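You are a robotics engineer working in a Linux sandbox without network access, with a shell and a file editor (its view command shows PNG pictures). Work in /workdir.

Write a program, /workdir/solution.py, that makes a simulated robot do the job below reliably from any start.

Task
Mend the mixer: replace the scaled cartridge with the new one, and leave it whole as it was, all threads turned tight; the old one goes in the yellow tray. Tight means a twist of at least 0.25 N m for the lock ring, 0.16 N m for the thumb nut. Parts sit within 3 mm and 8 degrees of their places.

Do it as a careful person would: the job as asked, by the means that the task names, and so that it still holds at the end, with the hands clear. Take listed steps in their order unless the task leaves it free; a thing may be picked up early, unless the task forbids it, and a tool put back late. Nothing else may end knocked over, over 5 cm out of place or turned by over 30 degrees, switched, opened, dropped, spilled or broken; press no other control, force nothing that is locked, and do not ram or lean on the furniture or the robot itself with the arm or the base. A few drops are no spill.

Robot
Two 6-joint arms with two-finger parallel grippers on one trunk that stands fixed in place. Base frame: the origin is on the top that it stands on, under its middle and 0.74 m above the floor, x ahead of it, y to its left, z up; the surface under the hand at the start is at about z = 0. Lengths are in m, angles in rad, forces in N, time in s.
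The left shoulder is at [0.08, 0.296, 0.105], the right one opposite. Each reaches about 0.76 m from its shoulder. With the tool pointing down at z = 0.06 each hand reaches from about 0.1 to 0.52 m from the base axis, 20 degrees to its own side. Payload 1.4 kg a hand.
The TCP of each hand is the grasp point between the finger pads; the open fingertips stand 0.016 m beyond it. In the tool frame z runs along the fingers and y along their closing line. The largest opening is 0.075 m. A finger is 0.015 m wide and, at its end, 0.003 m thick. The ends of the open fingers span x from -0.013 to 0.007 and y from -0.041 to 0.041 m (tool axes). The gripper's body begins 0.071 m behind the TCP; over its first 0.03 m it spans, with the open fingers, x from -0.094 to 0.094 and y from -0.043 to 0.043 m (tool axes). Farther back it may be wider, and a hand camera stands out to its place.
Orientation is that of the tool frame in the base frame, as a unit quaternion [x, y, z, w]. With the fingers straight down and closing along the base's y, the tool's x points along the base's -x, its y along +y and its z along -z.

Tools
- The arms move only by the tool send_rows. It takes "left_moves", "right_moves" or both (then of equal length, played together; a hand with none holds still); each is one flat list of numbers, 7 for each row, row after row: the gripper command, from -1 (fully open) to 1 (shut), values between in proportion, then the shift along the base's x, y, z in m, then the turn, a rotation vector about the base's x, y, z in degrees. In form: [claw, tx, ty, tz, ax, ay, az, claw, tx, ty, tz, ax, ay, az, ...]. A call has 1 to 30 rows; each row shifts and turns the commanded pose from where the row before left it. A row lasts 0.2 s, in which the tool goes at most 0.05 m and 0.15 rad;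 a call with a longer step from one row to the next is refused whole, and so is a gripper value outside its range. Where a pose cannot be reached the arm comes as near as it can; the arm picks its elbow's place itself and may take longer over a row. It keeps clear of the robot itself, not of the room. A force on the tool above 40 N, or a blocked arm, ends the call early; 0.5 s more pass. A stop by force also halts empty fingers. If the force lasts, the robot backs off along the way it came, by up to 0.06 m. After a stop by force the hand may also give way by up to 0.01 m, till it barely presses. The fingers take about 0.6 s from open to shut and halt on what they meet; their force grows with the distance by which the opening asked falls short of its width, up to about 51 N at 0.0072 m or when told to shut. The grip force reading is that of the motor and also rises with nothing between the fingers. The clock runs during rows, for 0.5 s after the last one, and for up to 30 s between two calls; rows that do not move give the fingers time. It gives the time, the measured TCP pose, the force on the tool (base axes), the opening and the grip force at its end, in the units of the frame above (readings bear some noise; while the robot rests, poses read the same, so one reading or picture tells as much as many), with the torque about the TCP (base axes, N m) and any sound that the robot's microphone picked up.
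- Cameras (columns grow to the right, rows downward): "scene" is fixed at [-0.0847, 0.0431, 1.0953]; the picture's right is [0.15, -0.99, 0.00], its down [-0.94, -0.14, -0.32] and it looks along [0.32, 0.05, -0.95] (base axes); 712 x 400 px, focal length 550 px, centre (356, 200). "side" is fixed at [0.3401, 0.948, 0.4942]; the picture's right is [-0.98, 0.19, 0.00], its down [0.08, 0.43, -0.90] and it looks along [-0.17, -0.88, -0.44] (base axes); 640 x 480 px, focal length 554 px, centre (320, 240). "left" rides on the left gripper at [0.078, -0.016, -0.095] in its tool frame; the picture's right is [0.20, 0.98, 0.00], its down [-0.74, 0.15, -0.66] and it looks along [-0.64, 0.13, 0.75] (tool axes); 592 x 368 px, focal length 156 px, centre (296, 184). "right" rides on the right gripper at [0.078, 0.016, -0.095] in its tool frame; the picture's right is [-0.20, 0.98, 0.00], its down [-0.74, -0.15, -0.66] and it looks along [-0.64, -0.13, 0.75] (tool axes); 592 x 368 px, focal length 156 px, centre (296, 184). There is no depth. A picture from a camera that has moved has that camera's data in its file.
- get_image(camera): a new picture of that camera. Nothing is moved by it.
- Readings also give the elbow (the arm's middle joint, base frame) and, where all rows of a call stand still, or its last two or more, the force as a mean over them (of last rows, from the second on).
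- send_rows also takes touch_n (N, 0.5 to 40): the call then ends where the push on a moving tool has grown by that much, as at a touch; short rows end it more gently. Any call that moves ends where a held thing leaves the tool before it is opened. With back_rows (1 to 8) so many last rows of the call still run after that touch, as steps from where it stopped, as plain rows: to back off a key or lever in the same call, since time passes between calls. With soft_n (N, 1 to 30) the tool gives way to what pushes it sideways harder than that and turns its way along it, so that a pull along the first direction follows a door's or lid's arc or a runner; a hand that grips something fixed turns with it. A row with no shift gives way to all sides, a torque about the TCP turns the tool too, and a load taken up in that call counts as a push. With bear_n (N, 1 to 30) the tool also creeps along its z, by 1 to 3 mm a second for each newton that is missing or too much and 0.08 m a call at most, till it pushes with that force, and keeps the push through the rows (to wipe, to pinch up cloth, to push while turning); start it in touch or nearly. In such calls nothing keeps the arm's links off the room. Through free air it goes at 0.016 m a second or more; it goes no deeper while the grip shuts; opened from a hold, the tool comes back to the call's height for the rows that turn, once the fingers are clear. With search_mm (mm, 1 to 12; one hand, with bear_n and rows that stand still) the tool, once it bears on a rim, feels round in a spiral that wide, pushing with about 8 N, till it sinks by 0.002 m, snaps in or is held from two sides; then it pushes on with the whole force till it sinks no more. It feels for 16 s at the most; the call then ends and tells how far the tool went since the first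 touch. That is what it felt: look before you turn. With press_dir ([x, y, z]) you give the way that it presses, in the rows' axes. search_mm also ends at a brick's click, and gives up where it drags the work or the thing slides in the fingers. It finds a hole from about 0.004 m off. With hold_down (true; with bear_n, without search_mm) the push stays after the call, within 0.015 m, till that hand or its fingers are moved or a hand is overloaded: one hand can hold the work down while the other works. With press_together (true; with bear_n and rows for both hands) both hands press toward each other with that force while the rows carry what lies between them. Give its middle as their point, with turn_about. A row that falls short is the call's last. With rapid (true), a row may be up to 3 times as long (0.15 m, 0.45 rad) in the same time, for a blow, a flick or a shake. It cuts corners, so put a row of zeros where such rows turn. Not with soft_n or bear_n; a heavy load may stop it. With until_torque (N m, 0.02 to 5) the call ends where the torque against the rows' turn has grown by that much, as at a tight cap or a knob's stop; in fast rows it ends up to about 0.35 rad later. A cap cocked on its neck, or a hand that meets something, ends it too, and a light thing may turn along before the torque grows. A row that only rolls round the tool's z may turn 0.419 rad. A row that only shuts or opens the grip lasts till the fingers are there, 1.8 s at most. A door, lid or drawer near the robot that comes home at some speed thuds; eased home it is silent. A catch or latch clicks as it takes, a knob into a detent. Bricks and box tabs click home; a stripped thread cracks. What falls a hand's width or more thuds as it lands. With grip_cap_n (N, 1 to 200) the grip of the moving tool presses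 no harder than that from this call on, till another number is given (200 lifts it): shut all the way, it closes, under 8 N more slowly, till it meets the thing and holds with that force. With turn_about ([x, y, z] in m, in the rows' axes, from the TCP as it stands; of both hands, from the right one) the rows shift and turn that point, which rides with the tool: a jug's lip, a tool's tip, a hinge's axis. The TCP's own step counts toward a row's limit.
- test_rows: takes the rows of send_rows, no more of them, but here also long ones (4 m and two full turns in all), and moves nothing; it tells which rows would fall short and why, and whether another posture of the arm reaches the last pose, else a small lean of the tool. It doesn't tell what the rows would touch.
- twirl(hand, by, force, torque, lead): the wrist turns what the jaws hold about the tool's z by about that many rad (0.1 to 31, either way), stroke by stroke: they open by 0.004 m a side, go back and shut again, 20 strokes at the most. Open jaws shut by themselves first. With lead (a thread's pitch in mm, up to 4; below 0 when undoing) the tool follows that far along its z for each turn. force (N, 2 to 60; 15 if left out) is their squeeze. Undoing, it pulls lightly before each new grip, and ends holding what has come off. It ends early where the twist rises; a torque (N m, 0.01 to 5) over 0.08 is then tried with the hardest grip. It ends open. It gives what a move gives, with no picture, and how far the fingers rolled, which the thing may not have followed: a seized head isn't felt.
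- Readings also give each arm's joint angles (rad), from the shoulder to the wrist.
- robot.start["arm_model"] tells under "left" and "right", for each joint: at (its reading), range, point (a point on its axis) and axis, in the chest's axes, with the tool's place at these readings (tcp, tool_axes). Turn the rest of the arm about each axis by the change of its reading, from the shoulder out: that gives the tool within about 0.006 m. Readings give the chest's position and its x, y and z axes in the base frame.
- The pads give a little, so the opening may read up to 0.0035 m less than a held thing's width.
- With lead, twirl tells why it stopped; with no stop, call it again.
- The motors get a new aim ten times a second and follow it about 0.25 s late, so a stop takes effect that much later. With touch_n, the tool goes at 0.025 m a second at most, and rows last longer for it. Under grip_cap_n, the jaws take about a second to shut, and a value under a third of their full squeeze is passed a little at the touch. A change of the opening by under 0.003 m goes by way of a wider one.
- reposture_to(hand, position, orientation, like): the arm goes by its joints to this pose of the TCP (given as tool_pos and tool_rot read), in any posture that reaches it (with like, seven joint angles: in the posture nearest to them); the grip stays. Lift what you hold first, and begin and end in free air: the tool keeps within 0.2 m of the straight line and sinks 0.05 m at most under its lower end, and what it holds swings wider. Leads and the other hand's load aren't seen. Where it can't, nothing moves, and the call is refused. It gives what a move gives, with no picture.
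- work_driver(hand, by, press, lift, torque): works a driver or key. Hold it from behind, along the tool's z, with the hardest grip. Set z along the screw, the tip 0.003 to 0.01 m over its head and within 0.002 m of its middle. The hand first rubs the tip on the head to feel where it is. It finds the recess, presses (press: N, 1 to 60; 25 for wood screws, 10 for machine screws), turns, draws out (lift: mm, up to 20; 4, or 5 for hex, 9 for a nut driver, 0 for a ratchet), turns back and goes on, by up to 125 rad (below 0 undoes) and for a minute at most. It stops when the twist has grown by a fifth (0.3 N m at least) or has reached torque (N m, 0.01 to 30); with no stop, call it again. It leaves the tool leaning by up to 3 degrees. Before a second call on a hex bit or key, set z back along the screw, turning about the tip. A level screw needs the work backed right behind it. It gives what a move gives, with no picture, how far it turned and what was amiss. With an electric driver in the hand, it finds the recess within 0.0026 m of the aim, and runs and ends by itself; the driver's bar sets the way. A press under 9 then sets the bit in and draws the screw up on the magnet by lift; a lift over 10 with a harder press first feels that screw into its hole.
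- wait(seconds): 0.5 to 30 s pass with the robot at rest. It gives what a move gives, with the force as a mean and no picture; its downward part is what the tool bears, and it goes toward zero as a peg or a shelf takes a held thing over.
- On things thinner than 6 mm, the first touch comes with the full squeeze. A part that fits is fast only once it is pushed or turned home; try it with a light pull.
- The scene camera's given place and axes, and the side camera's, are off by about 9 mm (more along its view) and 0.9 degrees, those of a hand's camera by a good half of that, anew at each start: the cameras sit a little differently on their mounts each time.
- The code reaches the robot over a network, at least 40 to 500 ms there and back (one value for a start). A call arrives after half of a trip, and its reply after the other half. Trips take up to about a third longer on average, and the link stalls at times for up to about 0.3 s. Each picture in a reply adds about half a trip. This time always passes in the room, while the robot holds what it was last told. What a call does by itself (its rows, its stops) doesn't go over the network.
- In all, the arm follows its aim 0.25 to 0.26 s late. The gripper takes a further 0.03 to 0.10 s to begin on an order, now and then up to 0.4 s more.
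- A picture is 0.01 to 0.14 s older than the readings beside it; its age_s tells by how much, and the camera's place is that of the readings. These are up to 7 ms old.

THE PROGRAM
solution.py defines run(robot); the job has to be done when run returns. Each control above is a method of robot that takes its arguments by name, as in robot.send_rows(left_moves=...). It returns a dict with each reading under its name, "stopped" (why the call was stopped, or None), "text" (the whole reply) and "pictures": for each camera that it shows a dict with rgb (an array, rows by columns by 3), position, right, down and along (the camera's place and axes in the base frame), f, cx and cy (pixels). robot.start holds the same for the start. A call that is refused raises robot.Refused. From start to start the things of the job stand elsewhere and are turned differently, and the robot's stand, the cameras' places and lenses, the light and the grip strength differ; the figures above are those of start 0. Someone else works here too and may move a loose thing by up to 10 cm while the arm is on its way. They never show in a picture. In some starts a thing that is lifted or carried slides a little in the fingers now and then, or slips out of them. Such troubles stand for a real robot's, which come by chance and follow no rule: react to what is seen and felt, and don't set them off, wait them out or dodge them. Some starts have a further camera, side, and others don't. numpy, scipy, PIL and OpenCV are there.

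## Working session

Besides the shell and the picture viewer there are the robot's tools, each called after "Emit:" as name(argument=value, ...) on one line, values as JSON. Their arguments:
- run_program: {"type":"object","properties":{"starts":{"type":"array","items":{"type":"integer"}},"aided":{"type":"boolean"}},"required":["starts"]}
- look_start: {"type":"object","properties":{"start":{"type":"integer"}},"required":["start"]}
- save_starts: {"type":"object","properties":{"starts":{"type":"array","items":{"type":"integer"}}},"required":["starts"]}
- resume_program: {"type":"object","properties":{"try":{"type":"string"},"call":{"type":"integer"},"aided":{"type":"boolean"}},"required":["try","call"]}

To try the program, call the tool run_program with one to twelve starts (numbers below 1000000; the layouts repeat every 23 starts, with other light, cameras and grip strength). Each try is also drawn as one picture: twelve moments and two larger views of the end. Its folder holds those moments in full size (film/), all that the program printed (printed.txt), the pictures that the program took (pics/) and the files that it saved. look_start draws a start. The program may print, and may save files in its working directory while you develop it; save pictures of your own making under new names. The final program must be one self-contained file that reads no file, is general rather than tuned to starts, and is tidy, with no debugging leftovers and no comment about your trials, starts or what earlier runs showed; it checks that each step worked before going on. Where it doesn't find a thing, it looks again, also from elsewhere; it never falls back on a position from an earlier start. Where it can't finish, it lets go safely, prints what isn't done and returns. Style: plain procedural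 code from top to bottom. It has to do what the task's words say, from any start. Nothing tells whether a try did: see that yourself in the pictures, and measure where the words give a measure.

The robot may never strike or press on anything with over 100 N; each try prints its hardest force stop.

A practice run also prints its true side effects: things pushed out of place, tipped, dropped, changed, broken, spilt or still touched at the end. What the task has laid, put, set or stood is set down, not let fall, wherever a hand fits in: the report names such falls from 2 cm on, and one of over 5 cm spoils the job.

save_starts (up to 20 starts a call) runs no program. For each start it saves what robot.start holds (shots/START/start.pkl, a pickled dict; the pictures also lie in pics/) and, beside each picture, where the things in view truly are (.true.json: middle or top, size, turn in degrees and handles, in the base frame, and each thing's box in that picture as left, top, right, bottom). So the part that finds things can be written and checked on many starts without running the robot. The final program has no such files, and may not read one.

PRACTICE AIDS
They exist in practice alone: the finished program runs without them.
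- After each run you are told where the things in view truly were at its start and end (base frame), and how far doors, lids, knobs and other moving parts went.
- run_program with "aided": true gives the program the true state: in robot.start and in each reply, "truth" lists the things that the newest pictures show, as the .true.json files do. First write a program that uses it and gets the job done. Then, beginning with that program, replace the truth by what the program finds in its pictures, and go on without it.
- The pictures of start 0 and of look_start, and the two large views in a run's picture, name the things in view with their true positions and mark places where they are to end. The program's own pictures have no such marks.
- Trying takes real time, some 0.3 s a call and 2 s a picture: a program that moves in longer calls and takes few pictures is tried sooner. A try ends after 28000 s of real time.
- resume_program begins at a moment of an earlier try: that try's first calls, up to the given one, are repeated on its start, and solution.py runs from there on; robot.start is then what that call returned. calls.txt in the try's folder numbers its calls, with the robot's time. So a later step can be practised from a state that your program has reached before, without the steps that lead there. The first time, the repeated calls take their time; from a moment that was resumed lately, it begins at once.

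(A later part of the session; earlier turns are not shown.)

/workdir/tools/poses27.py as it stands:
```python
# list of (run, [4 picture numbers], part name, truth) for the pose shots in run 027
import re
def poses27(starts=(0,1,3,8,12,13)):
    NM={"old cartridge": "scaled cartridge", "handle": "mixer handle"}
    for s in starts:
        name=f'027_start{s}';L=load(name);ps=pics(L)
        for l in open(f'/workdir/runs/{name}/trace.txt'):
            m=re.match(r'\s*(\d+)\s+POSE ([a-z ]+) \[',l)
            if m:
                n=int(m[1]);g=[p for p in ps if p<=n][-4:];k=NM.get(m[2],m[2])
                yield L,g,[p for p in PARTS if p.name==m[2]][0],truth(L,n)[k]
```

```bash
cd /workdir && cat src/3_find.py
```

```text
# ---------------------------------------------------------------- finding the mixer

def station(azimuth, radius=TRAVEL_RADIUS):
    """A pose to look at the table from, clear of everything on it."""
    azimuth = np.clip(azimuth, deg(-58), deg(110))
    return around_arm(radius, azimuth, TRAVEL_HEIGHT), tool_axes(azimuth)


def calibrate_camera():
    """Find how the camera sits on the hand from the outlines of the fingers."""
    shots = []
    for width in (.03, FULL_OPENING):
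        grip(width)
        shots.append((take_picture(), opening()))
    roots = [box((-.06, .01), (-.07, .07), (-.07, -.047))]
    fit = fit_outline(lambda x: [(view_from(picture, np.zeros(3), np.eye(3), roots, x), fingers(width), "dark")
                                 for picture, width in shots],
                      np.zeros(6), np.diag([.004] * 3 + [.005] * 3) ** 2, (14, 10, 6, 3, 2, 1.5))
    if fit.share > .5:
        now.mount = fit.x
    return fit.share > .5


def locate(picture=None, reaches=(6, 3, 2, 1.5), share=.4):
    """Improve the estimate of the arm's errors and the mixer's place from the outline of its plate."""
    picture, own = picture or take_picture(), in_hand()

    def scene(x):
        pose = hand(estimate=x)
        return [(view_from(picture, *pose, placed(own, *pose) + on_plate(x)), placed([PLATE], *mixer(x)), "white")]

    covariance = np.diag(ESTIMATE_SPREAD ** 2)
    covariance[:LASTING, :LASTING] = now.covariance[:LASTING, :LASTING]
    fit = fit_outline(scene, np.r_[now.estimate[:LASTING], np.zeros(6)], covariance, reaches)
    good = fit.count > 40 and fit.share > share
    if good:
        now.estimate, now.covariance = fit.x, fit.covariance
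    return good


def spot_mixer():
    """Look for the white plate in one picture."""
    view, yaws = look(), deg(np.arange(-40, 41, 5))
    white = from_above(view, "white", PLATE[:, 2].max())
    scores = [likeness(white, white, placed([PLATE], np.zeros(3), spin(yaw))) - (distances(now.foot) > .45)
              for yaw in yaws]
    for score, place, which in peaks(scores, 3):
        now.estimate[8:LASTING] = *place[:2], yaws[which]
        if score > .45 and locate(view, (20, 14, 8, 4, 2, 1.5), .7):
            return True
    return False


def find_mixer():
    for azimuth, radius in ((-28, .2), (-5, .26), (-50, .26), (-15, .17), (25, .22)):
        travel(*station(deg(azimuth), radius))
        if spot_mixer():
            break
    else:
        raise Stuck("the mixer is not to be seen")
    azimuth, seen = azimuth_of(mixer()[0]), 0
    for outward, sideways, roll, lean in ((-.02, 0, 0, 13), (-.04, -.06, 40, 18), (.02, 0, 0, 24),
                                          (-.07, .12, -40, 18), (-.05, 0, 50, 18), (0, 0, -45, 16)):
        travel(mixer()[0] + spin(azimuth) @ [outward, sideways, .2], tool_axes(azimuth + deg(roll), deg(lean)))
        seen += locate(reaches=(10, 6, 3, 2, 1.5))
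    if seen < 3:
        raise Stuck("the mixer's plate is not seen well enough")


def bearing(sightings, marks):
    """The turn about its axis at which a part's blue marks fit the pictures, and how they stand out.

    sightings: (view, the part's position)."""
    yaws = deg(np.arange(-180, 180))
    points = marks @ np.swapaxes(turn(UP * yaws[:, None]), 1, 2)
    score = np.zeros(len(yaws))
    for view, position in sightings:
        pixels = project(view, points + position)
        blue = np.maximum(sample(view.rgb, pixels) @ [0, -1.3, 1], 0).mean(1)
        shown = sample(cover(view, view.hidden, 1), pixels).max(1) == 0
        score += shown * np.maximum(blue - np.maximum(np.roll(blue, 16), np.roll(blue, -16)), 0)
    score = gaussian_filter1d(score, 3, mode="wrap")
    return yaws[score.argmax()], score.max()


# ---------------------------------------------------------------- finding things on the table

def resting(form, position, yaw):
    """The pose of a part that rests on the table; the handle tips onto its lever."""
    return position + UP * form.solid[0][:, 0].max() * np.sin(form.slope), spin(yaw) @ turn([0, -form.slope, 0])


def fixtures():
    return TRUNK + placed([PLATE[::9]], *mixer()) + on_plate() + [lathe((.08, 0), (.08, .1)) + now.foot]


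def loose_things(but=None):
    parts = [piece for part in PARTS if part.place and part is not but for piece in placed(part.form.solid, *part.place)]
    return parts + (placed(TRAY, *now.tray) if now.tray else [])


def fit_form(form, picture, start, covariance):
    """Fit x, y, z, turn and apparent size of a part that rests on the table. None if it is not there."""
    view = view_from(picture, *hand(), placed(in_hand(), *hand()) + on_plate())

    def scene(x, faces=form.faces):
        position, axes = resting(form, x[:3], x[3])
        return [(view, placed(shape, position, axes * (1 + x[4])), colour) for shape, colour in faces]

    fit = fit_outline(scene, start, covariance, (6, 4, 2.5, 1.5))
    fit.form, fit.view = form, view
    fit.score = fit.share + sum(share_seen(*seen) - .5 for seen in scene(fit.x, form.signs))
    return fit if fit.share > .2 and fit.count > 7 else None


def search(part, form, picture):
    """Look for a part in one picture, best near its last known place. Gives a fit or None."""
    shape = form.faces[0][0][:None if form.oblong else 1]
    view, height = view_from(picture, *hand(), placed(in_hand(), *hand()) + fixtures()), np.vstack(shape)[:, 2].mean()
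    own = cv2.morphologyEx(from_above(view, form.mark, height), cv2.MORPH_CLOSE, disc(8))
    foreign = from_above(view, "any", height)
    yaws = deg(np.arange(0, 360, 10)) if form.oblong else [0]
    doubt = 9. * (distances(now.foot) > .65) + .5 * (relief(loose_things(part)) > -1)
    if part.place:
        doubt += distances(part.place[0])
    scores = [likeness(own, foreign, placed(shape, np.zeros(3), spin(yaw))) - doubt for yaw in yaws]
    spread, fits = np.diag([.01, .01, .004, .15 if form.oblong else 1e-4, .015]) ** 2, []
    for score, place, which in peaks(scores, 3):
        fit = score > .25 and fit_form(form, picture, np.r_[place[:2], 0, yaws[which], 0], spread)
        if fit:
            fit.rank = score + fit.share
            fits.append(fit)
    return max(fits, key=lambda fit: fit.rank, default=None)


def track(fit, picture):
    """Improve a fit with a new picture. None if the part is no longer there."""
    drift = np.diag([.001, .001, .0004, .005 * fit.form.oblong, .003]) ** 2
    return fit_form(fit.form, picture, fit.x, fit.covariance + drift)


def adopt(part, fit):
    part.form, part.place = fit.form, resting(fit.form, fit.x[:3], fit.x[3])


def find(part, forms):
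    """Look for a part from where it should be in view, then from all around."""
    first = azimuth_of(part.place[0]) if part.place else deg(-55)
    around = sorted(deg([-55, -20, 20, 60, 100]), key=lambda azimuth: abs(azimuth - first))
    for azimuth, radius in zip([first, first + .4, first - .4] + around, [.25, .2, .26, .2, .26, .2, .26, .2]):
        travel(*station(azimuth, radius))
        picture = take_picture()
        fits = [fit for fit in (search(part, form, picture) for form in forms) if fit and fit.rank > .8]
        if fits:
            return adopt(part, max(fits, key=lambda fit: fit.rank))
    raise Mishap(f"the {part.name} is not to be seen")


def close_views(part, forms):
    """Up to three poses of the hand just over a part, which see it from different sides."""
    position, axes = part.place
    yaw, lean = choose_grip(part)
    middle, lean = position + axes @ part.form.grip, np.clip(lean, LEAN, deg(29))
    yaw = azimuth_of(middle) + np.clip(wrap(heading(axes) + yaw - azimuth_of(middle)), -deg(45), deg(45))
    turns = [tool_axes(yaw + side, lean) for side in deg([0, -60, 60])]
    heights, point = surroundings(part, .012), at_height(middle, max(top(form.solid) for form in forms) + .022)
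    while point[2] < TRAVEL_HEIGHT - .02 and not all(clear(point, r, part.form.gap, heights) for r in turns):
        point[2] += .02
    turns = [r for r in turns if clear(point, r, part.form.gap, heights) and reachable(point, r)]
    return [(point, r) for r in turns or [tool_axes(azimuth_of(middle), max(lean, deg(21)))]]


def inspect(part, forms):
    """Find a part and look at it closely. Gives the fit of the best of these forms, or None if it has gone."""
    find(part, forms)
    fits, scores, views = None, np.zeros(len(forms)), []
    for pose in close_views(part, forms):
        (swivel if fits else travel)(*pose)
        picture = take_picture()
        fits = [track(fits[k], picture) if fits and fits[k] else search(part, form, picture)
                for k, form in enumerate(forms)]
        scores += [fit.score if fit else 0 for fit in fits]
        views += [(fits[0].view, fits[0].x[:3])] if fits[0] else []
    fit = fits[scores.argmax()]
    if fit and fit.form is NEW.forms[0]:
        for view, position in views:
            view.hidden += placed(NECK + SPINDLE, position, np.eye(3))
        fit.x[3], _ = bearing(views, box((-.0194, -.0184), (-.0008, .0008), (.035, .035)))
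        fit.covariance[3, 3] = deg(5) ** 2
    if fit:
        adopt(part, fit)
    return fit


def see_tray():
    """Look for the tray in one picture, and note its place if it is there."""
    yellow, yaws = from_above(look(on_plate()), "yellow", TRAY[0][:, 2].mean()), deg(np.arange(0, 180, 10))
    scores = [likeness(yellow, yellow, placed(TRAY, np.zeros(3), spin(yaw))) - (distances(now.foot) > .72)
              for yaw in yaws]
    score, place, which = next(peaks(scores, 1))
    if score > .45:
        now.tray = place, spin(yaws[which])
    return score > .45


def find_tray():
    for azimuth in deg([-55, -35, -15, 15, 50]):
        travel(*station(azimuth))
        if see_tray():
            return
    raise Stuck("the yellow tray is not to be seen")


def free_spot(footprint):
    """A place on the free side of the arm with room around some points (their x pointing away from the arm)."""
    for azimuth, least in zip(deg([75, 95, 55, 75]), (.035, .035, .035, .015)):
        travel(*station(azimuth))
        free = cv2.medianBlur(np.uint8(from_above(look(), "table", 0) > .6), 5)
        room = cv2.distanceTransform(free * (relief(fixtures() + loose_things()) < 0), cv2.DIST_L2, 5) * CELL
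        options = []
        for radius in np.arange(.22, .37, .02):
            for angle in azimuth + deg(np.arange(-32, 33, 4)):
                spot = around_arm(radius, angle, 0)
                space = min(room[cells(footprint @ spin(angle).T + spot)].min(), .07)
                options.append((space - .02 * abs(radius - .28) - .002 * angle, spot))
        score, spot = max(options, key=lambda option: option[0])
        if score > least:
            return spot
    raise Stuck("there is no free place on the table")


# ---------------------------------------------------------------- choosing a grip

LEANS = [LEAN, deg(21), deg(29), deg(37)]
LEAN_BACK = deg(-24)
UNFIT = 10


def surroundings(part, margin):
    """The height of all that the hand must keep clear of when it goes for a part, grown by a margin."""
    return cv2.dilate(relief(fixtures() + loose_things(part)), disc(round(margin / CELL))) + margin


def clear(position, axes, gap, heights):
    edges = [piece[:8] + (piece[8:] - piece[:8]) * t for piece in fingers(gap) for t in np.linspace(0, 1, 6)]
    points = np.vstack(edges + [lathe((.1, -.085), (.07, -.085), (.04, -.085), (.1, -.15))]) @ axes.T + position
    return np.all(points[:, 2] > heights[cells(points)])


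def lean_for_tray():
    point = now.tray[0] + OLD.forms[0].grip
    return next((lean for lean in LEANS if all(reachable(at_height(point, z), tool_axes(azimuth_of(point), lean))
                                               for z in (point[2], .12))), LEANS[-1])


def awkwardness(part, yaw, lean):
    """How ill a grip, given relative to the part, suits what comes next. UNFIT means that it needs another."""
    if part.form.tilt:
        tips = lean in (LEAN_BACK, LEANS[-1]) and not (part.form.oblong and (yaw == 0) != (lean < 0))
        return 0 if tips else UNFIT
    if part is OLD:
        return 0 if lean >= now.tray_lean else UNFIT
    roll = abs(wrap(heading(mixer()[1]) + yaw - azimuth_of(mixer()[0]))) * part.form.keyed
    return roll ** 2 if lean == LEAN and roll < deg(62) else UNFIT


def choose_grip(part):
    """The heading and lean of the hand relative to a part on the table."""
    form, (position, axes) = part.form, part.place
    point, costs = position + axes @ form.grip, {}
    wide, narrow = surroundings(part, .01), surroundings(part, .004)
    for lean in LEANS + [LEAN_BACK] * bool(form.tilt):
        for yaw in deg([0, 180] if form.oblong else np.arange(-180, 180, 10)):
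            r = axes @ tool_axes(yaw, lean)
            cramped = 0 if clear(point, r, form.gap, wide) else 3 if clear(point, r, form.gap, narrow) else 30
            roll = wrap(heading(r) - azimuth_of(point))
            costs[yaw, lean] = roll ** 2 + 2 * abs(lean) + awkwardness(part, yaw, lean) + cramped
    for option in sorted(costs, key=costs.get):
        if reachable(point, axes @ tool_axes(*option)):
            return option
    raise Stuck(f"the {part.name} is out of reach")
```

```bash
cd /workdir && sed -n 1,330p src/4_job.py
```

```text
# ---------------------------------------------------------------- holding parts

def close_on(part, squeeze=FULL_GRIP, wider=.003):
    grip(0, squeeze)
    return -.003 < opening() - part.form.width < wider


def hold(part, position, axes):
    """Note that the fingers have a part that has this pose."""
    p, r = hand()
    if not part.form.keyed:
        axes = spin(heading(r))
    now.held = SimpleNamespace(part=part, width=opening(), position=r.T @ (position - p) * [1, 0, 1],
                               axes=r.T @ axes, turn=wrap(heading(r) - heading(axes)))
    part.place = None


def holding(position, axes):
    """The pose of the hand that gives the held part this pose."""
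    r = axes @ now.held.axes.T
    return position - r @ now.held.position, r


def held_pose():
    p, r = hand()
    return p + r @ now.held.position, r @ now.held.axes


def let_go(gap):
    now.held = None
    relax()
    grip(gap)
    rise()


def set_down(position, axes, move=travel):
    """Lower the held part until it stands, and leave it there."""
    part, (p, r) = now.held.part, holding(position, axes)
    move(p + UP * .014, r)
    if not press_down(p, r):
        raise Stuck(f"there is nothing to set the {part.name} on")
    position, axes = held_pose()
    part.place = position, axes if part.form.keyed else np.eye(3)
    let_go(part.form.gap)


def park(yaw=0):
    """Set the held part on a free spot, turned as nearly as can be by `yaw` from the line to the arm."""
    form = now.held.part.form
    yaw = (np.clip(wrap(yaw + now.held.turn), -deg(100), deg(100)) if form.keyed else 0) - now.held.turn
    spot = free_spot(np.vstack(form.solid) @ spin(yaw).T)
    set_down(*resting(form, spot, azimuth_of(spot) + yaw))


def feel_table(fit, position, axes):
    """Touch the table beside a part. That tells its height, which pictures confuse with its distance."""
    if press_down(position, axes):
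        relax()
        p, r = hand()
        height = (np.vstack(fingers(opening())) @ r.T + p)[:, 2].min() - .0015
        gain = fit.covariance[2] / (fit.covariance[2, 2] + .0004 ** 2)
        fit.x, fit.covariance = fit.x + gain * (height - fit.x[2]), fit.covariance - np.outer(gain, fit.covariance[2])


def reach_for(part, fit):
    """Bring the open fingers around a part, watching it. Gives the grip, or None if the part has gone."""
    form, (yaw, lean) = part.form, choose_grip(part)

    def pose(height=0):
        position, axes = resting(form, fit.x[:3], fit.x[3])
        return position + axes @ form.grip + UP * height, axes @ tool_axes(yaw, lean)

    swivel(*pose(top(form.solid) + .015 - form.grip[2]))
    fit = track(fit, take_picture())
    if not fit:
        return None
    go(*pose(.003), .008)
    if top(form.solid) < .05:
        feel_table(fit, *pose())
    nudge(*pose(), 3)
    fit = track(fit, take_picture())
    if not fit:
        return None
    adopt(part, fit)
    return yaw, lean


def pick_up(part):
    """Take a part from the table. True if the grip suits what is to be done with it."""
    for _ in range(3):
        rise()
        grip(part.form.gap)
        fit = inspect(part, [part.form])
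        chosen = fit and reach_for(part, fit)
        if chosen and close_on(part):
            hold(part, *part.place)
            rise()
            return awkwardness(part, *chosen) < UNFIT
        grip(part.form.gap)
    raise Mishap(f"the {part.name} cannot be picked up")


def fetch(part):
    """Take a part from the table, moving it to a better spot first if need be."""
    for _ in range(3):
        if pick_up(part):
            return
        park(deg(80) if part.form.tilt else -azimuth_of(mixer()[0]) * (part is NEW))
    raise Mishap(f"there is no good grip on the {part.name}")


# ---------------------------------------------------------------- standing up what has fallen over

def tip_upright():
    """Turn the held part as far as the wrist can, then pinch it lightly and roll it upright on the table."""
    part, up = now.held.part, now.held.axes[:, 2]
    way = np.sign(up[0])
    lean, roll = way * deg(35), -way * deg(80)
    r, pad = tool_axes(roll, lean), np.array([0, 0, -.004])
    points = (np.vstack(placed(part.form.solid, now.held.position, now.held.axes)) - pad) @ r.T
    left = part.form.tilt - np.arccos((r @ up)[2]) - deg(12)
    steps = int(left / deg(6)) + 1
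    step, path = turn(-way * r[:, 1] * left / steps), [-UP * points[:, 2].min() - r @ pad]
    for _ in range(steps):
        edge = points[points[:, 2].argmin()]
        path.append(path[-1] + edge - step @ edge - UP * .003 / steps)
        points = points @ step.T
    path = np.array(path) - at_height((path[0] + path[-1]) / 2, 0)
    spot = free_spot(np.vstack([path, path[-1] + points]))
    axes = spin(azimuth_of(spot))
    path, r = path @ axes.T + spot, axes @ r
    travel(path[0] + UP * .014, r)
    press_down(path[0], r)
    now.held, part.place = None, (at_height(path[-1], 0), np.eye(3))
    grip(0, 5)
    path += UP * (hand()[0][2] - path[0][2] - .002)
    follow(through((point, r) for point in path))
    let_go(FULL_OPENING)


def stand_up(part):
    """Find a part that may have fallen over, and leave it upright."""
    for _ in range(6):
        grip(FULL_OPENING)
        if inspect(part, part.forms):
            if not part.form.tilt:
                return
            fetch(part)
            tip_upright()
    raise Stuck(f"the {part.name} cannot be stood up")


# ---------------------------------------------------------------- working on the mixer

def centre(pose, tries=3):
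    """Bring the hand to the pose that pose() gives, correcting by looks at the plate."""
    for _ in range(tries):
        locate()
        if apart(hand()[0], pose()[0]) < .0007 and abs(hand()[0][2] - pose()[0][2]) < .0015:
            return
        nudge(*pose())


def in_mixer(height, yaw=0):
    base, axes = mixer()
    return base + UP * height, axes @ spin(yaw)


def rest_height(part):
    """The height of a part in the mixer before it is screwed down."""
    return part.seat + (part.thread.length if part.thread else 0)


def handle_turn():
    found, blueness = bearing([(look(), in_mixer(HANDLE.seat - .003)[0])], (DOTS[0] + DOTS[0].mean(0)) / 2)
    return wrap(found - heading(mixer()[1])) if blueness > .04 else 0


def grip_in_place(part, lean=LEAN, loose=False):
    """Grip a part on the mixer; a loose one may sit higher or askew. False if it is not there."""
    def seat():
        position, axes = in_mixer(rest_height(part), yaw)
        return position, axes @ turn([0, -DROOP * (part is HANDLE), 0])

    def pose(height):
        position, axes = seat()
        return position + axes @ part.form.grip + UP * height, axes @ tool_axes(roll, lean)

    yaw, roll = 0, 0 if part is HANDLE else azimuth_of(mixer()[0]) - heading(mixer()[1])
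    grip(FULL_OPENING if loose else part.form.gap)
    travel(*pose(.03))
    locate()
    if part is HANDLE:
        yaw = np.clip(handle_turn(), -1, 1)
        go(*pose(.03))
    go(*pose(0), .008)
    centre(lambda: pose(0), 2)
    if close_on(part, wider=.02 if loose else .003):
        hold(part, *seat())
    return bool(now.held)


def lift_off():
    p, r = hand()
    go(p + UP * .02, r, .004)
    rise()


def comes_off():
    """Pull lightly at what the fingers have; if it stays, ease back."""
    (p, r), width = hand(), opening()
    go(p + UP * .011, r, .006)
    if hand()[0][2] > p[2] + .005 and opening() > width - .003:
        return True
    if opening() > width - .003:
        go(p, r, .006)
    return False


def regrip(part, height, yaw, squeeze):
    """Open, turn the wrist back and grip a threaded part anew. Gives the point to turn about."""
    def point():
        return in_mixer(height)[0] + part.form.grip

    for _ in range(2):
        follow([part.form.gap] + arc(point(), heading(hand()[1]), yaw))
        centre(lambda: (point(), tool_axes(yaw)), 1)
        if close_on(part, squeeze):
            return point()
    part.place = mixer()
    now.fitted.remove(part)
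    raise Mishap(f"the {part.name} is not on its thread")


def unscrew(part):
    thread, middle = part.thread, azimuth_of(mixer()[0])
    first, last = middle - thread.swing, middle + thread.swing
    grip(part.form.gap)
    travel(in_mixer(part.seat + .02)[0] + part.form.grip, tool_axes(middle))
    locate()
    go(in_mixer(part.seat)[0] + part.form.grip, tool_axes(middle), .008)
    for turned in np.arange(0, 2 * thread.angle, 2 * thread.swing):
        height = part.seat + thread.length * min(turned / thread.angle, 1)
        follow(arc(regrip(part, height, first, FULL_GRIP), first, last))
        lift = in_mixer(height)[0] - hand()[0]
        if turned > thread.angle / 2 and comes_off():
            return hold(part, hand()[0] + lift, np.eye(3))
    raise Stuck(f"the {part.name} does not come off")


def take_off(part, lean=LEAN):
    if part.thread:
        unscrew(part)
    elif not grip_in_place(part, lean):
        raise Mishap(f"the {part.name} is not between the fingers")
    now.fitted.remove(part)
    lift_off()


def find_slot():
    """Turn the cartridge to and fro under a light push until its lug drops into the slot."""
    position, axes = held_pose()
    for yaw in deg([4, -4, 8, -8, 13, -13, 20, -20]):
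        p, r = holding(position - UP * .007, spin(yaw) @ axes)
        go(p, r)
        if held_pose()[0][2] < position[2] - .002:
            press_down(p, r, p[2] - .012)
            return


def takes_thread(part):
    """Give the held part its first turn, and try it with a light pull."""
    held, now.held = now.held, None
    first = heading(hand()[1])
    follow(arc(hand()[0] - UP * .002, first, first - 2 * part.thread.swing))
    relax()
    loose = comes_off()
    now.held = held
    check_hold()
    return not loose


def is_seated(part):
    """Whether the held part, which has come to a stop, is in its place; it is helped over the last bit."""
    def excess():
        return held_pose()[0][2] - rest_height(part)

    if part is NEW and .002 < excess() < .014:
        find_slot()
    if excess() < .008:
        press_down(*hand(), hand()[0][2] - .015, .014 if part is DOME else .009)
    relax()
    if part.thread:
        return excess() < .008 and takes_thread(part)
    return excess() < .0045


def lower_into_place(part):
    """Lower the held part onto its seat, trying a little to each side if it stops short."""
    yaw = 0 if part.form.keyed else azimuth_of(mixer()[0]) - heading(mixer()[1])
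    yaw += part.thread.swing if part.thread else 0

    def pose(height):
        position, axes = holding(*in_mixer(height, yaw))
        return position + spin(heading(axes)) @ [*shift, 0], axes

    shift, above = (0, 0), TRAVEL_HEIGHT - part.form.grip[2]
    travel(*pose(above))
    centre(lambda: pose(above - .012), 2)
    for shift in .0018 * np.array([(0, 0), (-1, 0), (1, 0), (0, 1), (0, -1), (-2, 0), (2, 0)]):
        go(*pose(part.entry), .006)
        centre(lambda: pose(part.entry))
        press_down(*pose(part.seat), pose(part.seat - .012)[0][2])
        if is_seated(part):
            return
        p, r = hand()
        go(at_height(p, max(p[2], pose(part.entry)[0][2]) + .006), r, .005)
    raise Mishap(f"the {part.name} does not go into its place")


def screw_down(part):
    """Turn a part down with a light grip that slips when it is snug, then tighten it with a hard one."""
    thread, middle = part.thread, azimuth_of(mixer()[0])
    first, last = middle + thread.swing, middle - thread.swing
    yaw, turned, idle = last, 2 * thread.swing, []
    while len(idle) < 6 or twist() < np.median(idle) + thread.snug:
        if turned > 1.6 * thread.angle:
            raise Stuck(f"the {part.name} does not come tight")
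```

```bash
cd /workdir && sed -n 330,700p src/4_job.py
```

```text
            raise Stuck(f"the {part.name} does not come tight")
        if yaw < last + .01:
            yaw = first
            point = regrip(part, part.seat + thread.length * max(1 - turned / thread.angle, 0), yaw, thread.clutch)
        step = min(yaw - last, deg(40))
        follow(arc(point - UP * .001, yaw, yaw - step))
        yaw, turned = yaw - step, turned + step
        idle.append(twist())
    for _ in range(3):
        relax()
        point = regrip(part, part.seat, middle + deg(25), FULL_GRIP)
        for yaw in np.arange(middle + deg(23), last, -deg(2)):
            follow(through([(point, tool_axes(yaw))]))
            if twist() > np.median(idle) + thread.tight:
                return
    raise Stuck(f"the {part.name} does not come tight")


def snap_home():
    """Press on the dome's top if it has not yet snapped on."""
    point, axes = in_mixer(DOME.seat + top(DOME_SHAPE))[0], tool_axes(azimuth_of(mixer()[0]))
    if "snap" not in now.heard:
        grip(.028)
        travel(point + UP * .012, axes)
        press_down(point, axes, point[2] - .006, .016)
        relax()
        if "snap" not in now.heard and hand()[0][2] > point[2] + .003:
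            raise Mishap("the cover dome does not snap on")


# ---------------------------------------------------------------- the job

def remove(part):
    if part in now.fitted:
        take_off(part)
        park()


def discard(part):
    """Take the old cartridge out and stand it in the tray."""
    find_tray()
    now.tray_lean = lean_for_tray()
    if part in now.fitted:
        take_off(part, now.tray_lean)
    else:
        fetch(part)
    for _ in range(4):
        before = now.tray[0]
        axes = spin(azimuth_of(before) - now.held.turn)
        travel(*holding(before + UP * .04, axes))
        if not see_tray():
            find_tray()
        elif apart(now.tray[0], before) < .03:
            return set_down((before + now.tray[0]) / 2 + UP * .004, axes, go)
    raise Mishap("the yellow tray is not where it was seen")


def put_on(part):
    fetch(part)
    now.heard = ""
    lower_into_place(part)
    now.held = None
    if part is DOME:
        let_go(part.form.gap)
        snap_home()
    now.fitted.append(part)
    if part.thread:
        screw_down(part)
    let_go(part.form.gap)


def straighten(part):
    """Turn the handle back over the spout if tightening the nut has dragged it along."""
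    for _ in range(3):
        travel(in_mixer(TRAVEL_HEIGHT)[0] + mixer()[1] @ at_height(part.form.grip, 0), tool_axes(heading(mixer()[1])))
        locate()
        if abs(handle_turn()) < deg(4.5):
            return
        if grip_in_place(part):
            go(*holding(held_pose()[0], spin(heading(mixer()[1]) - heading(held_pose()[1])) @ held_pose()[1]))
        let_go(part.form.gap)
    raise Stuck("the handle does not stay over the spout")


def recover(part):
    """After a mishap, leave the part upright on the table, unless it is still in its place."""
    if not now.held:
        at_mixer = apart(hand()[0], mixer()[0]) < .06
        let_go(FULL_OPENING)
        if part in now.fitted:
            return
        if at_mixer and not part.form.tilt:
            part.place = at_height(hand()[0], 0), np.eye(3)
            if not grip_in_place(part, loose=True):
                let_go(FULL_OPENING)
    if now.held:
        lift_off()
        park()
    stand_up(part)


def persist(step, part):
    for attempt in range(8):
        try:
            if attempt:
                recover(part)
            return step(part)
        except Mishap as mishap:
            print(f"Mishap: {mishap}.")
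    raise Stuck(f"too many mishaps with the {part.name}")


def get_ready(robot):
    vars(now).update(robot=robot, estimate=ESTIMATE_START.copy(), covariance=np.diag(ESTIMATE_SPREAD ** 2),
                     mount=np.zeros(6), claw=-1., squeeze=FULL_GRIP, held=None, heard="", tray=None, tray_lean=LEAN,
                     fitted=[OLD, RING, COLLAR, DOME, HANDLE, NUT])
    for part in PARTS:
        part.form, part.place = part.forms[0], None
    read_model(robot.start)
    note_reading(robot.start)
    now.aim = now.q


def look_around():
    p, r = hand()
    go(at_height(p, .2), tool_axes(heading(r), deg(20)), .012)
    relax()
    reposture("right", [.2, -.44, .22], tool_axes(deg(-45), deg(20)))
    for azimuth in deg([70, 90, 50]):
        travel(*station(azimuth))
        if calibrate_camera():
            break
    find_mixer()


def withdraw():
    """Put down whatever is still held, and move the open hand clear."""
    with suppress(Stuck, now.robot.Refused):
        if now.held:
            park()
    with suppress(Stuck, now.robot.Refused):
        if now.held:
            now.held = None
            press_down(*hand())
        let_go(FULL_OPENING)
        travel(*station(deg(70)))


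def run(robot):
    steps = [(remove, part) for part in (NUT, HANDLE, DOME, COLLAR, RING)] + [(discard, OLD)]
    steps += [(put_on, part) for part in (NEW, RING, COLLAR, DOME, HANDLE, NUT)] + [(straighten, HANDLE)]
    get_ready(robot)
    try:
        look_around()
        while steps:
            persist(*steps[0])
            steps.pop(0)
        print("The mixer is mended.")
    except (Stuck, robot.Refused) as trouble:
        print(f"Stopped: {trouble}.")
        print("Not done:", ", ".join(f"{step.__name__.replace('_', ' ')} the {part.name}" for step, part in steps))
    withdraw()
```

```bash
cd /workdir && cat tools/M.py && cat tools/m1.py && cat tools/sets.py && cat tools/L.py
```

```text
exec(open('/workdir/tools/L.py').read())
from scipy.spatial import ConvexHull
import time
SETS=pickle.load(open('/workdir/v/sets.pkl','rb'));BY={p.name:p for p in PARTS}
def view_of(d):
    rgb=balanced(cv2.imdecode(np.frombuffer(d['png'],np.uint8),1))
    return SimpleNamespace(rgb=rgb,f=d['f'],centre=d['centre'],position=d['position'],axes=d['axes'],hidden=d['hidden'])
def F(solid,tilt,colour,shiny=False,lids=(),holes=(),slope=0):
    axes=turn([0,deg(tilt-slope),0]);lift=-UP*(np.vstack(solid)@axes.T)[:,2].min()
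    S=placed(solid,lift,axes);mid=(np.vstack(S).min(0)+np.vstack(S).max(0))/2
    return SimpleNamespace(tilt=tilt,solid=[p-mid for p in S],mid=mid,hulls=[ConvexHull(p) for p in S],colour=colour,shiny=shiny,oblong=tilt%180!=0 or solid is HANDLE_SHAPE,
        lids=placed(lids,lift-mid,axes),holes=placed(holes,lift-mid,axes),up=axes[:,2])
ALL={'thumb nut':[F([lathe((.0122,0),(.0122,.0137),(.0107,.016))],t,'chrome',True) for t in (0,90,180)],
 'cover dome':[F(DOME_SHAPE,t,'chrome',True,[lathe((.0263,0))],[lathe((.0105,.033))]) for t in (0,90,116,180)],
 'handle':[F(HANDLE_SHAPE,0,'chrome',True,slope=11),F(HANDLE_SHAPE,180,'chrome',True)],
 'lock ring':[F(RING_SHAPE,t,'yellow',False,[],[lathe((.0125,.015))]) for t in (0,90,180)],
 'limit collar':[F(COLLAR_SHAPE,t,'reddish',False,[],[lathe((.008,.0045))]) for t in (0,90)],
 'old cartridge':[F([BARREL]+NECK+SPINDLE,t,'any') for t in (0,90)]}
ALL['new cartridge']=ALL['old cartridge']
HOR=-.05;PX=.001
def paint(mask,pieces,value,eye,half):
    for p in pieces:
        if len(p):
            q=(eye+(p-eye)*eye[2]/(eye[2]-p[:,2:]))[:,1::-1]/PX+half
            cv2.fillConvexPoly(mask,cv2.convexHull(np.int32(q*8)),value,shift=3)
    return mask
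def portrait(form,eye,yaw,half):
    R=spin(yaw);sight=-eye/np.linalg.norm(eye)@R;pieces=[]
    for piece,hull in zip(form.solid,form.hulls):
        n=hull.equations[:,:3];facing=n@sight
        pieces.append(piece[np.unique(hull.simplices[(facing<0)&(sight[2]-2*facing*n[:,2]>HOR)])] if form.shiny else piece)
    pieces+=form.lids*int(form.up@sight>0)
    z=lambda:np.zeros((2*half+1,)*2,np.float32)
    T=paint(paint(z(),placed(pieces,0,R),1,eye,half),placed(form.holes,0,R),0,eye,half)
    return T,cv2.dilate(paint(z(),placed(form.solid,0,R),1,eye,half),disc(10))
def match(form,views,near,reach=20,show=None):
    point=at_height(near,form.mid[2]);half=int(np.linalg.norm(np.vstack(form.solid),axis=1).max()*1.5/PX)+12
    g=np.arange(-half-reach,half+reach+1)*PX;patch=point+np.stack(np.meshgrid(g,g,[0.],indexing='ij'),-1)[:,:,0]
    yaws=deg(np.arange(0,360,10)) if form.oblong else [0];S=np.zeros((len(views),len(yaws)));P=np.zeros((len(views),len(yaws),2));keep={}
    for i,v in enumerate(views):
        m=(coloured(v.rgb,form.colour)-.5)*(cover(v,v.hidden,2)==0);O=sample(m.astype(np.float32),project(v,patch))+.5
        for j,y in enumerate(yaws):
            T,W=portrait(form,v.position-point,y,half)
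            d=2*cv2.matchTemplate(O,T,cv2.TM_CCORR)/(T.sum()+cv2.matchTemplate(O*(O>.6),W,cv2.TM_CCORR))
            k=np.unravel_index(d.argmax(),d.shape);S[i,j]=d.max();P[i,j]=(np.array(k)-reach)*PX;keep[i,j]=(O[k[0]:k[0]+2*half+1,k[1]:k[1]+2*half+1],T)
    j=S.mean(0).argmax()
    if show is not None:
        for i in range(len(views)):
            O,T=keep[i,j];im=np.uint8(np.dstack([O*255,O*255,T*255]));show.append(cv2.resize(im,(120,120),interpolation=cv2.INTER_AREA))
    return S.mean(0)[j],point+[*P[:,j].mean(0),0],yaws[j],S.mean(0)
def near_of(s,views):
    # truth, shifted into the estimated frame
    at_state=s['close'][-1]['state'][0];e=at_state['estimate'];c=np.array(s['truth']['centre'])
    return (c-s['m'])@spin(e[10]).T+[e[8],e[9],0] if s['m'] is not None else c
exec(open('/workdir/tools/M.py').read())
import collections
for name in sys.argv[1].split(','):
  seen=collections.Counter();rows=collections.defaultdict(list)
  for s in SETS:
    if name not in s['part'] or s['truth']['centre'][2]>.05:continue
    key=(s['run'],tuple(s['truth']['centre']));seen[key]+=1
    if seen[key]>2:continue
    V=[view_of(d) for d in s['close']];c=near_of(s,V)
    if min(np.linalg.norm(v.position-c) for v in V)>.25:continue
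    t0=time.time();R=[match(f,V,c) for f in ALL[s['part']]];best=int(np.argmax([r[0] for r in R]));tl=ALL[s['part']][best].tilt
    rows[s['truth']['tilt']//5*5].append('%s %4d %s %s d%s yaw %4.0f (%s) %s'%(s['run'][:3]+'/'+s['run'][9:].ljust(2),s['close'][0]['n'],len(V),np.round([r[0] for r in R],2),((R[best][1]-c)[:2]*1000).round(),np.degrees(R[best][2]),s['truth']['yaw'],'' if abs(tl-s['truth']['tilt'])<15 else 'WRONG %d'%tl))
  for k in sorted(rows):
    print(name,k,len(rows[k]));R=rows[k];print('\n'.join(R if len(R)<13 else [r for i,r in enumerate(R) if 'WRONG' in r or i%4==0]))
print(time.time()-t0)
"""builds v/sets.pkl: groups of views (station + close) of a part at rest, with truth"""
exec(open('/workdir/tools/L.py').read())
exec(open('/workdir/tools/poses27.py').read())
NM={"old cartridge": "scaled cartridge", "handle": "mixer handle"}
out=[]
def pack(L,n):
    c=L['by'][n];pic=at(L,n);v=view_from(pic,*hand(),placed(in_hand(),*hand())+on_plate())
    return dict(n=n,png=c['picture']['rgb'],f=v.f,centre=v.centre,position=v.position,axes=v.axes,hidden=v.hidden,state=c['before'],width=opening())
def mix(L):
    m=[t for t in L['start']['truth'] if t['name']=='cover dome'];return np.round(m[0]['centre'],2)*[1,1,0] if m else None
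for L,g,part,t in poses27():
    if t['centre'][2]<.06:out.append(dict(run=L['name'],part=part.name,truth=t,far=[pack(L,n) for n in g[:2]],close=[pack(L,n) for n in g[2:]],m=mix(L)))
for run in sorted(os.path.basename(os.path.dirname(p)) for a in sys.argv[1:] for p in glob.glob(f'/workdir/runs/{a}*/log.pkl')):
    L=load(run);P=[c for c in L['log'] if 'picture' in c];tr=open(f'/workdir/runs/{run}/trace.txt').read().split('\n')
    i=0
    while i<len(P):
        c=P[i]
        if 'find' in c['stack'] and 'inspect' in c['stack'] and i+1<len(P) and 'inspect' in P[i+1]['stack'] and 'find' not in P[i+1]['stack']:
            j=i+1
            while j<len(P) and 'inspect' in P[j]['stack'] and 'find' not in P[j]['stack']:j+=1
            l=[l for l in tr if l[:4].strip().isdigit() and int(l[:4])<=c['n'] and l[4:].split()[0] in('pick_up','stand_up')][-1]
            name=' '.join(l[4:].split()[1:-1]);t=truth(L,P[j-1]['n']).get(NM.get(name,name));t0=truth(L,c['n']).get(NM.get(name,name))
            out.append(dict(run=run,part=name,truth=t,truth0=t0,far=[pack(L,c['n'])],close=[pack(L,d['n']) for d in P[i+1:j]],m=mix(L)));i=j
        else:i+=1
pickle.dump(out,open('/workdir/v/sets.pkl','wb'))
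import collections
print(sorted(collections.Counter((s['part'],round(s['truth']['tilt']/30)*30) for s in out).items()))
"""exec(open('tools/L.py').read()); L=load('024_start6'); pic=at(L,n) restores state before call n"""
import glob,pickle,copy,sys,os
for _f in sorted(glob.glob('/workdir/src/*.py')):exec(open(_f).read())
np.set_printoptions(precision=4,suppress=True,linewidth=200)
def load(name):
    d=pickle.load(open(f'/workdir/runs/{name}/log.pkl','rb'));d['name']=name
    d['by']={c['n']:c for c in d['log']};return d
def truth(L,n):
    T={t['name']:t for t in L['start'].get('truth',[])}
    for c in L['log'][:n]:
        for t in c.get('truth',[]):T[t['name']]=t
    return T
def raw(c):return cv2.imdecode(np.frombuffer(c['picture']['rgb'],np.uint8),1)
def picture_of(c):
    p=c['picture'];return SimpleNamespace(rgb=balanced(raw(c)),f=p['f'],centre=np.array([p['cx'],p['cy']])-.5)
def at(L,n,after=False):
    global take_picture
    c=L['by'][n]
    st,parts=copy.deepcopy((L['by'][n+1]['before'] if n+1 in L['by'] else L['end']) if after else c['before'])
    by={p.name:p for p in PARTS}
    if isinstance(parts,dict):
        for name,(k,place) in parts.items():by[name].form,by[name].place=by[name].forms[k],place
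        st['fitted']=[by[n_] for n_ in st['fitted']]
        st['held']=st['held'] and SimpleNamespace(**dict(st['held'],part=by[st['held']['part']]))
    else:
        for p in parts:by[p.name].place=p.place;by[p.name].form=by[p.name].forms[0]
        st['fitted']=[by[p.name] for p in st['fitted']]
        if st.get('held'):st['held'].part=by[st['held'].part.name]
        st['tray']=None;st['tray_lean']=LEAN
    vars(now).clear();vars(now).update(st)
    rd=[d for d in L['log'][:n-(not after)] if 'left_tool_pos' in d]
    now.reading=rd[-1] if rd else L['start']
    if 'picture' in c:
        pic=picture_of(c);take_picture=lambda:pic;return pic
def pics(L,*words):return [c['n'] for c in L['log'] if 'picture' in c and all(w in c['stack'] for w in words)]
def draw(c,shapes=(),view=None,zoom=2,crop=None,text=''):
    im=cv2.resize(raw(c)[...,::-1],None,fx=zoom,fy=zoom,interpolation=cv2.INTER_CUBIC)
    for k,sh in enumerate(shapes):
        for piece in sh:
            px=(project(view,in_front(view,piece))+.5)*zoom-.5
            if len(px):cv2.polylines(im,[cv2.convexHull(np.round(px*16).astype(np.int32))],True,[(0,0,255),(255,0,255),(0,255,255),(255,255,0)][k%4],1,cv2.LINE_AA,4)
    if crop:x,y,w,h=[int(v*zoom) for v in crop];x=max(0,x);y=max(0,y);im=im[y:y+h,x:x+w]
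    im=im.copy();cv2.putText(im,f"{c['n']} {text}",(4,16),0,.5,(255,255,255),1);return im
def mont(ims,cols,path):
    h=max(i.shape[0] for i in ims);w=max(i.shape[1] for i in ims);rows=-(-len(ims)//cols);o=np.zeros((rows*h,cols*w,3),np.uint8)
    for k,i in enumerate(ims):o[k//cols*h:k//cols*h+i.shape[0],k%cols*w:k%cols*w+i.shape[1]]=i
    cv2.imwrite(path,o)
def calls(L,a,b):
    for c in L['log'][a-1:b]:
        at(L,c['n'],True);T={t['name']:(t.get('centre'),t.get('yaw'),t.get('tilt')) for t in c.get('truth',[])}
        print(c['n'],'/'.join(c['stack'][2:-1])[-50:],c['call'][:4],len(c['kw'].get('left_moves',[]))//7,(hand()[0]*1000).round(1),'w',c.get('left_gripper_width'),c.get('left_gripper_force'),'F',c.get('left_ft_force'),c.get('left_ft_torque'),c.get('stopped') or '',[l for l in c['text'].split('\n') if 'heard' in l],*[T.get(k) for k in WATCH])
WATCH=[]
def mcalls(L,a,b,name):
    """hand/held relative to the mixer axis (world axes), mm"""
    m=np.round([t for t in L['start']['truth'] if t['name']=='cover dome'][0]['centre'],2)*[1,1,0]
    for c in L['log'][a-1:b]:
        at(L,c['n'],True);t=truth(L,c['n'])[name];p=held_pose()[0] if now.held else hand()[0]
        print(c['n'],'/'.join(c['stack'][3:-1])[-34:].ljust(34),'est',((p-mixer()[0])*1000).round(1),'true',((t['centre']-m)*1000).round(),t['yaw'],t['tilt'],'aim-q',((now.aim-now.q)*1000).round().astype(int),'F',c.get('left_ft_force'),c.get('left_ft_torque',[0,0,''])[2],[l for l in c['text'].split('\n') if 'heard' in l] or '')
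```

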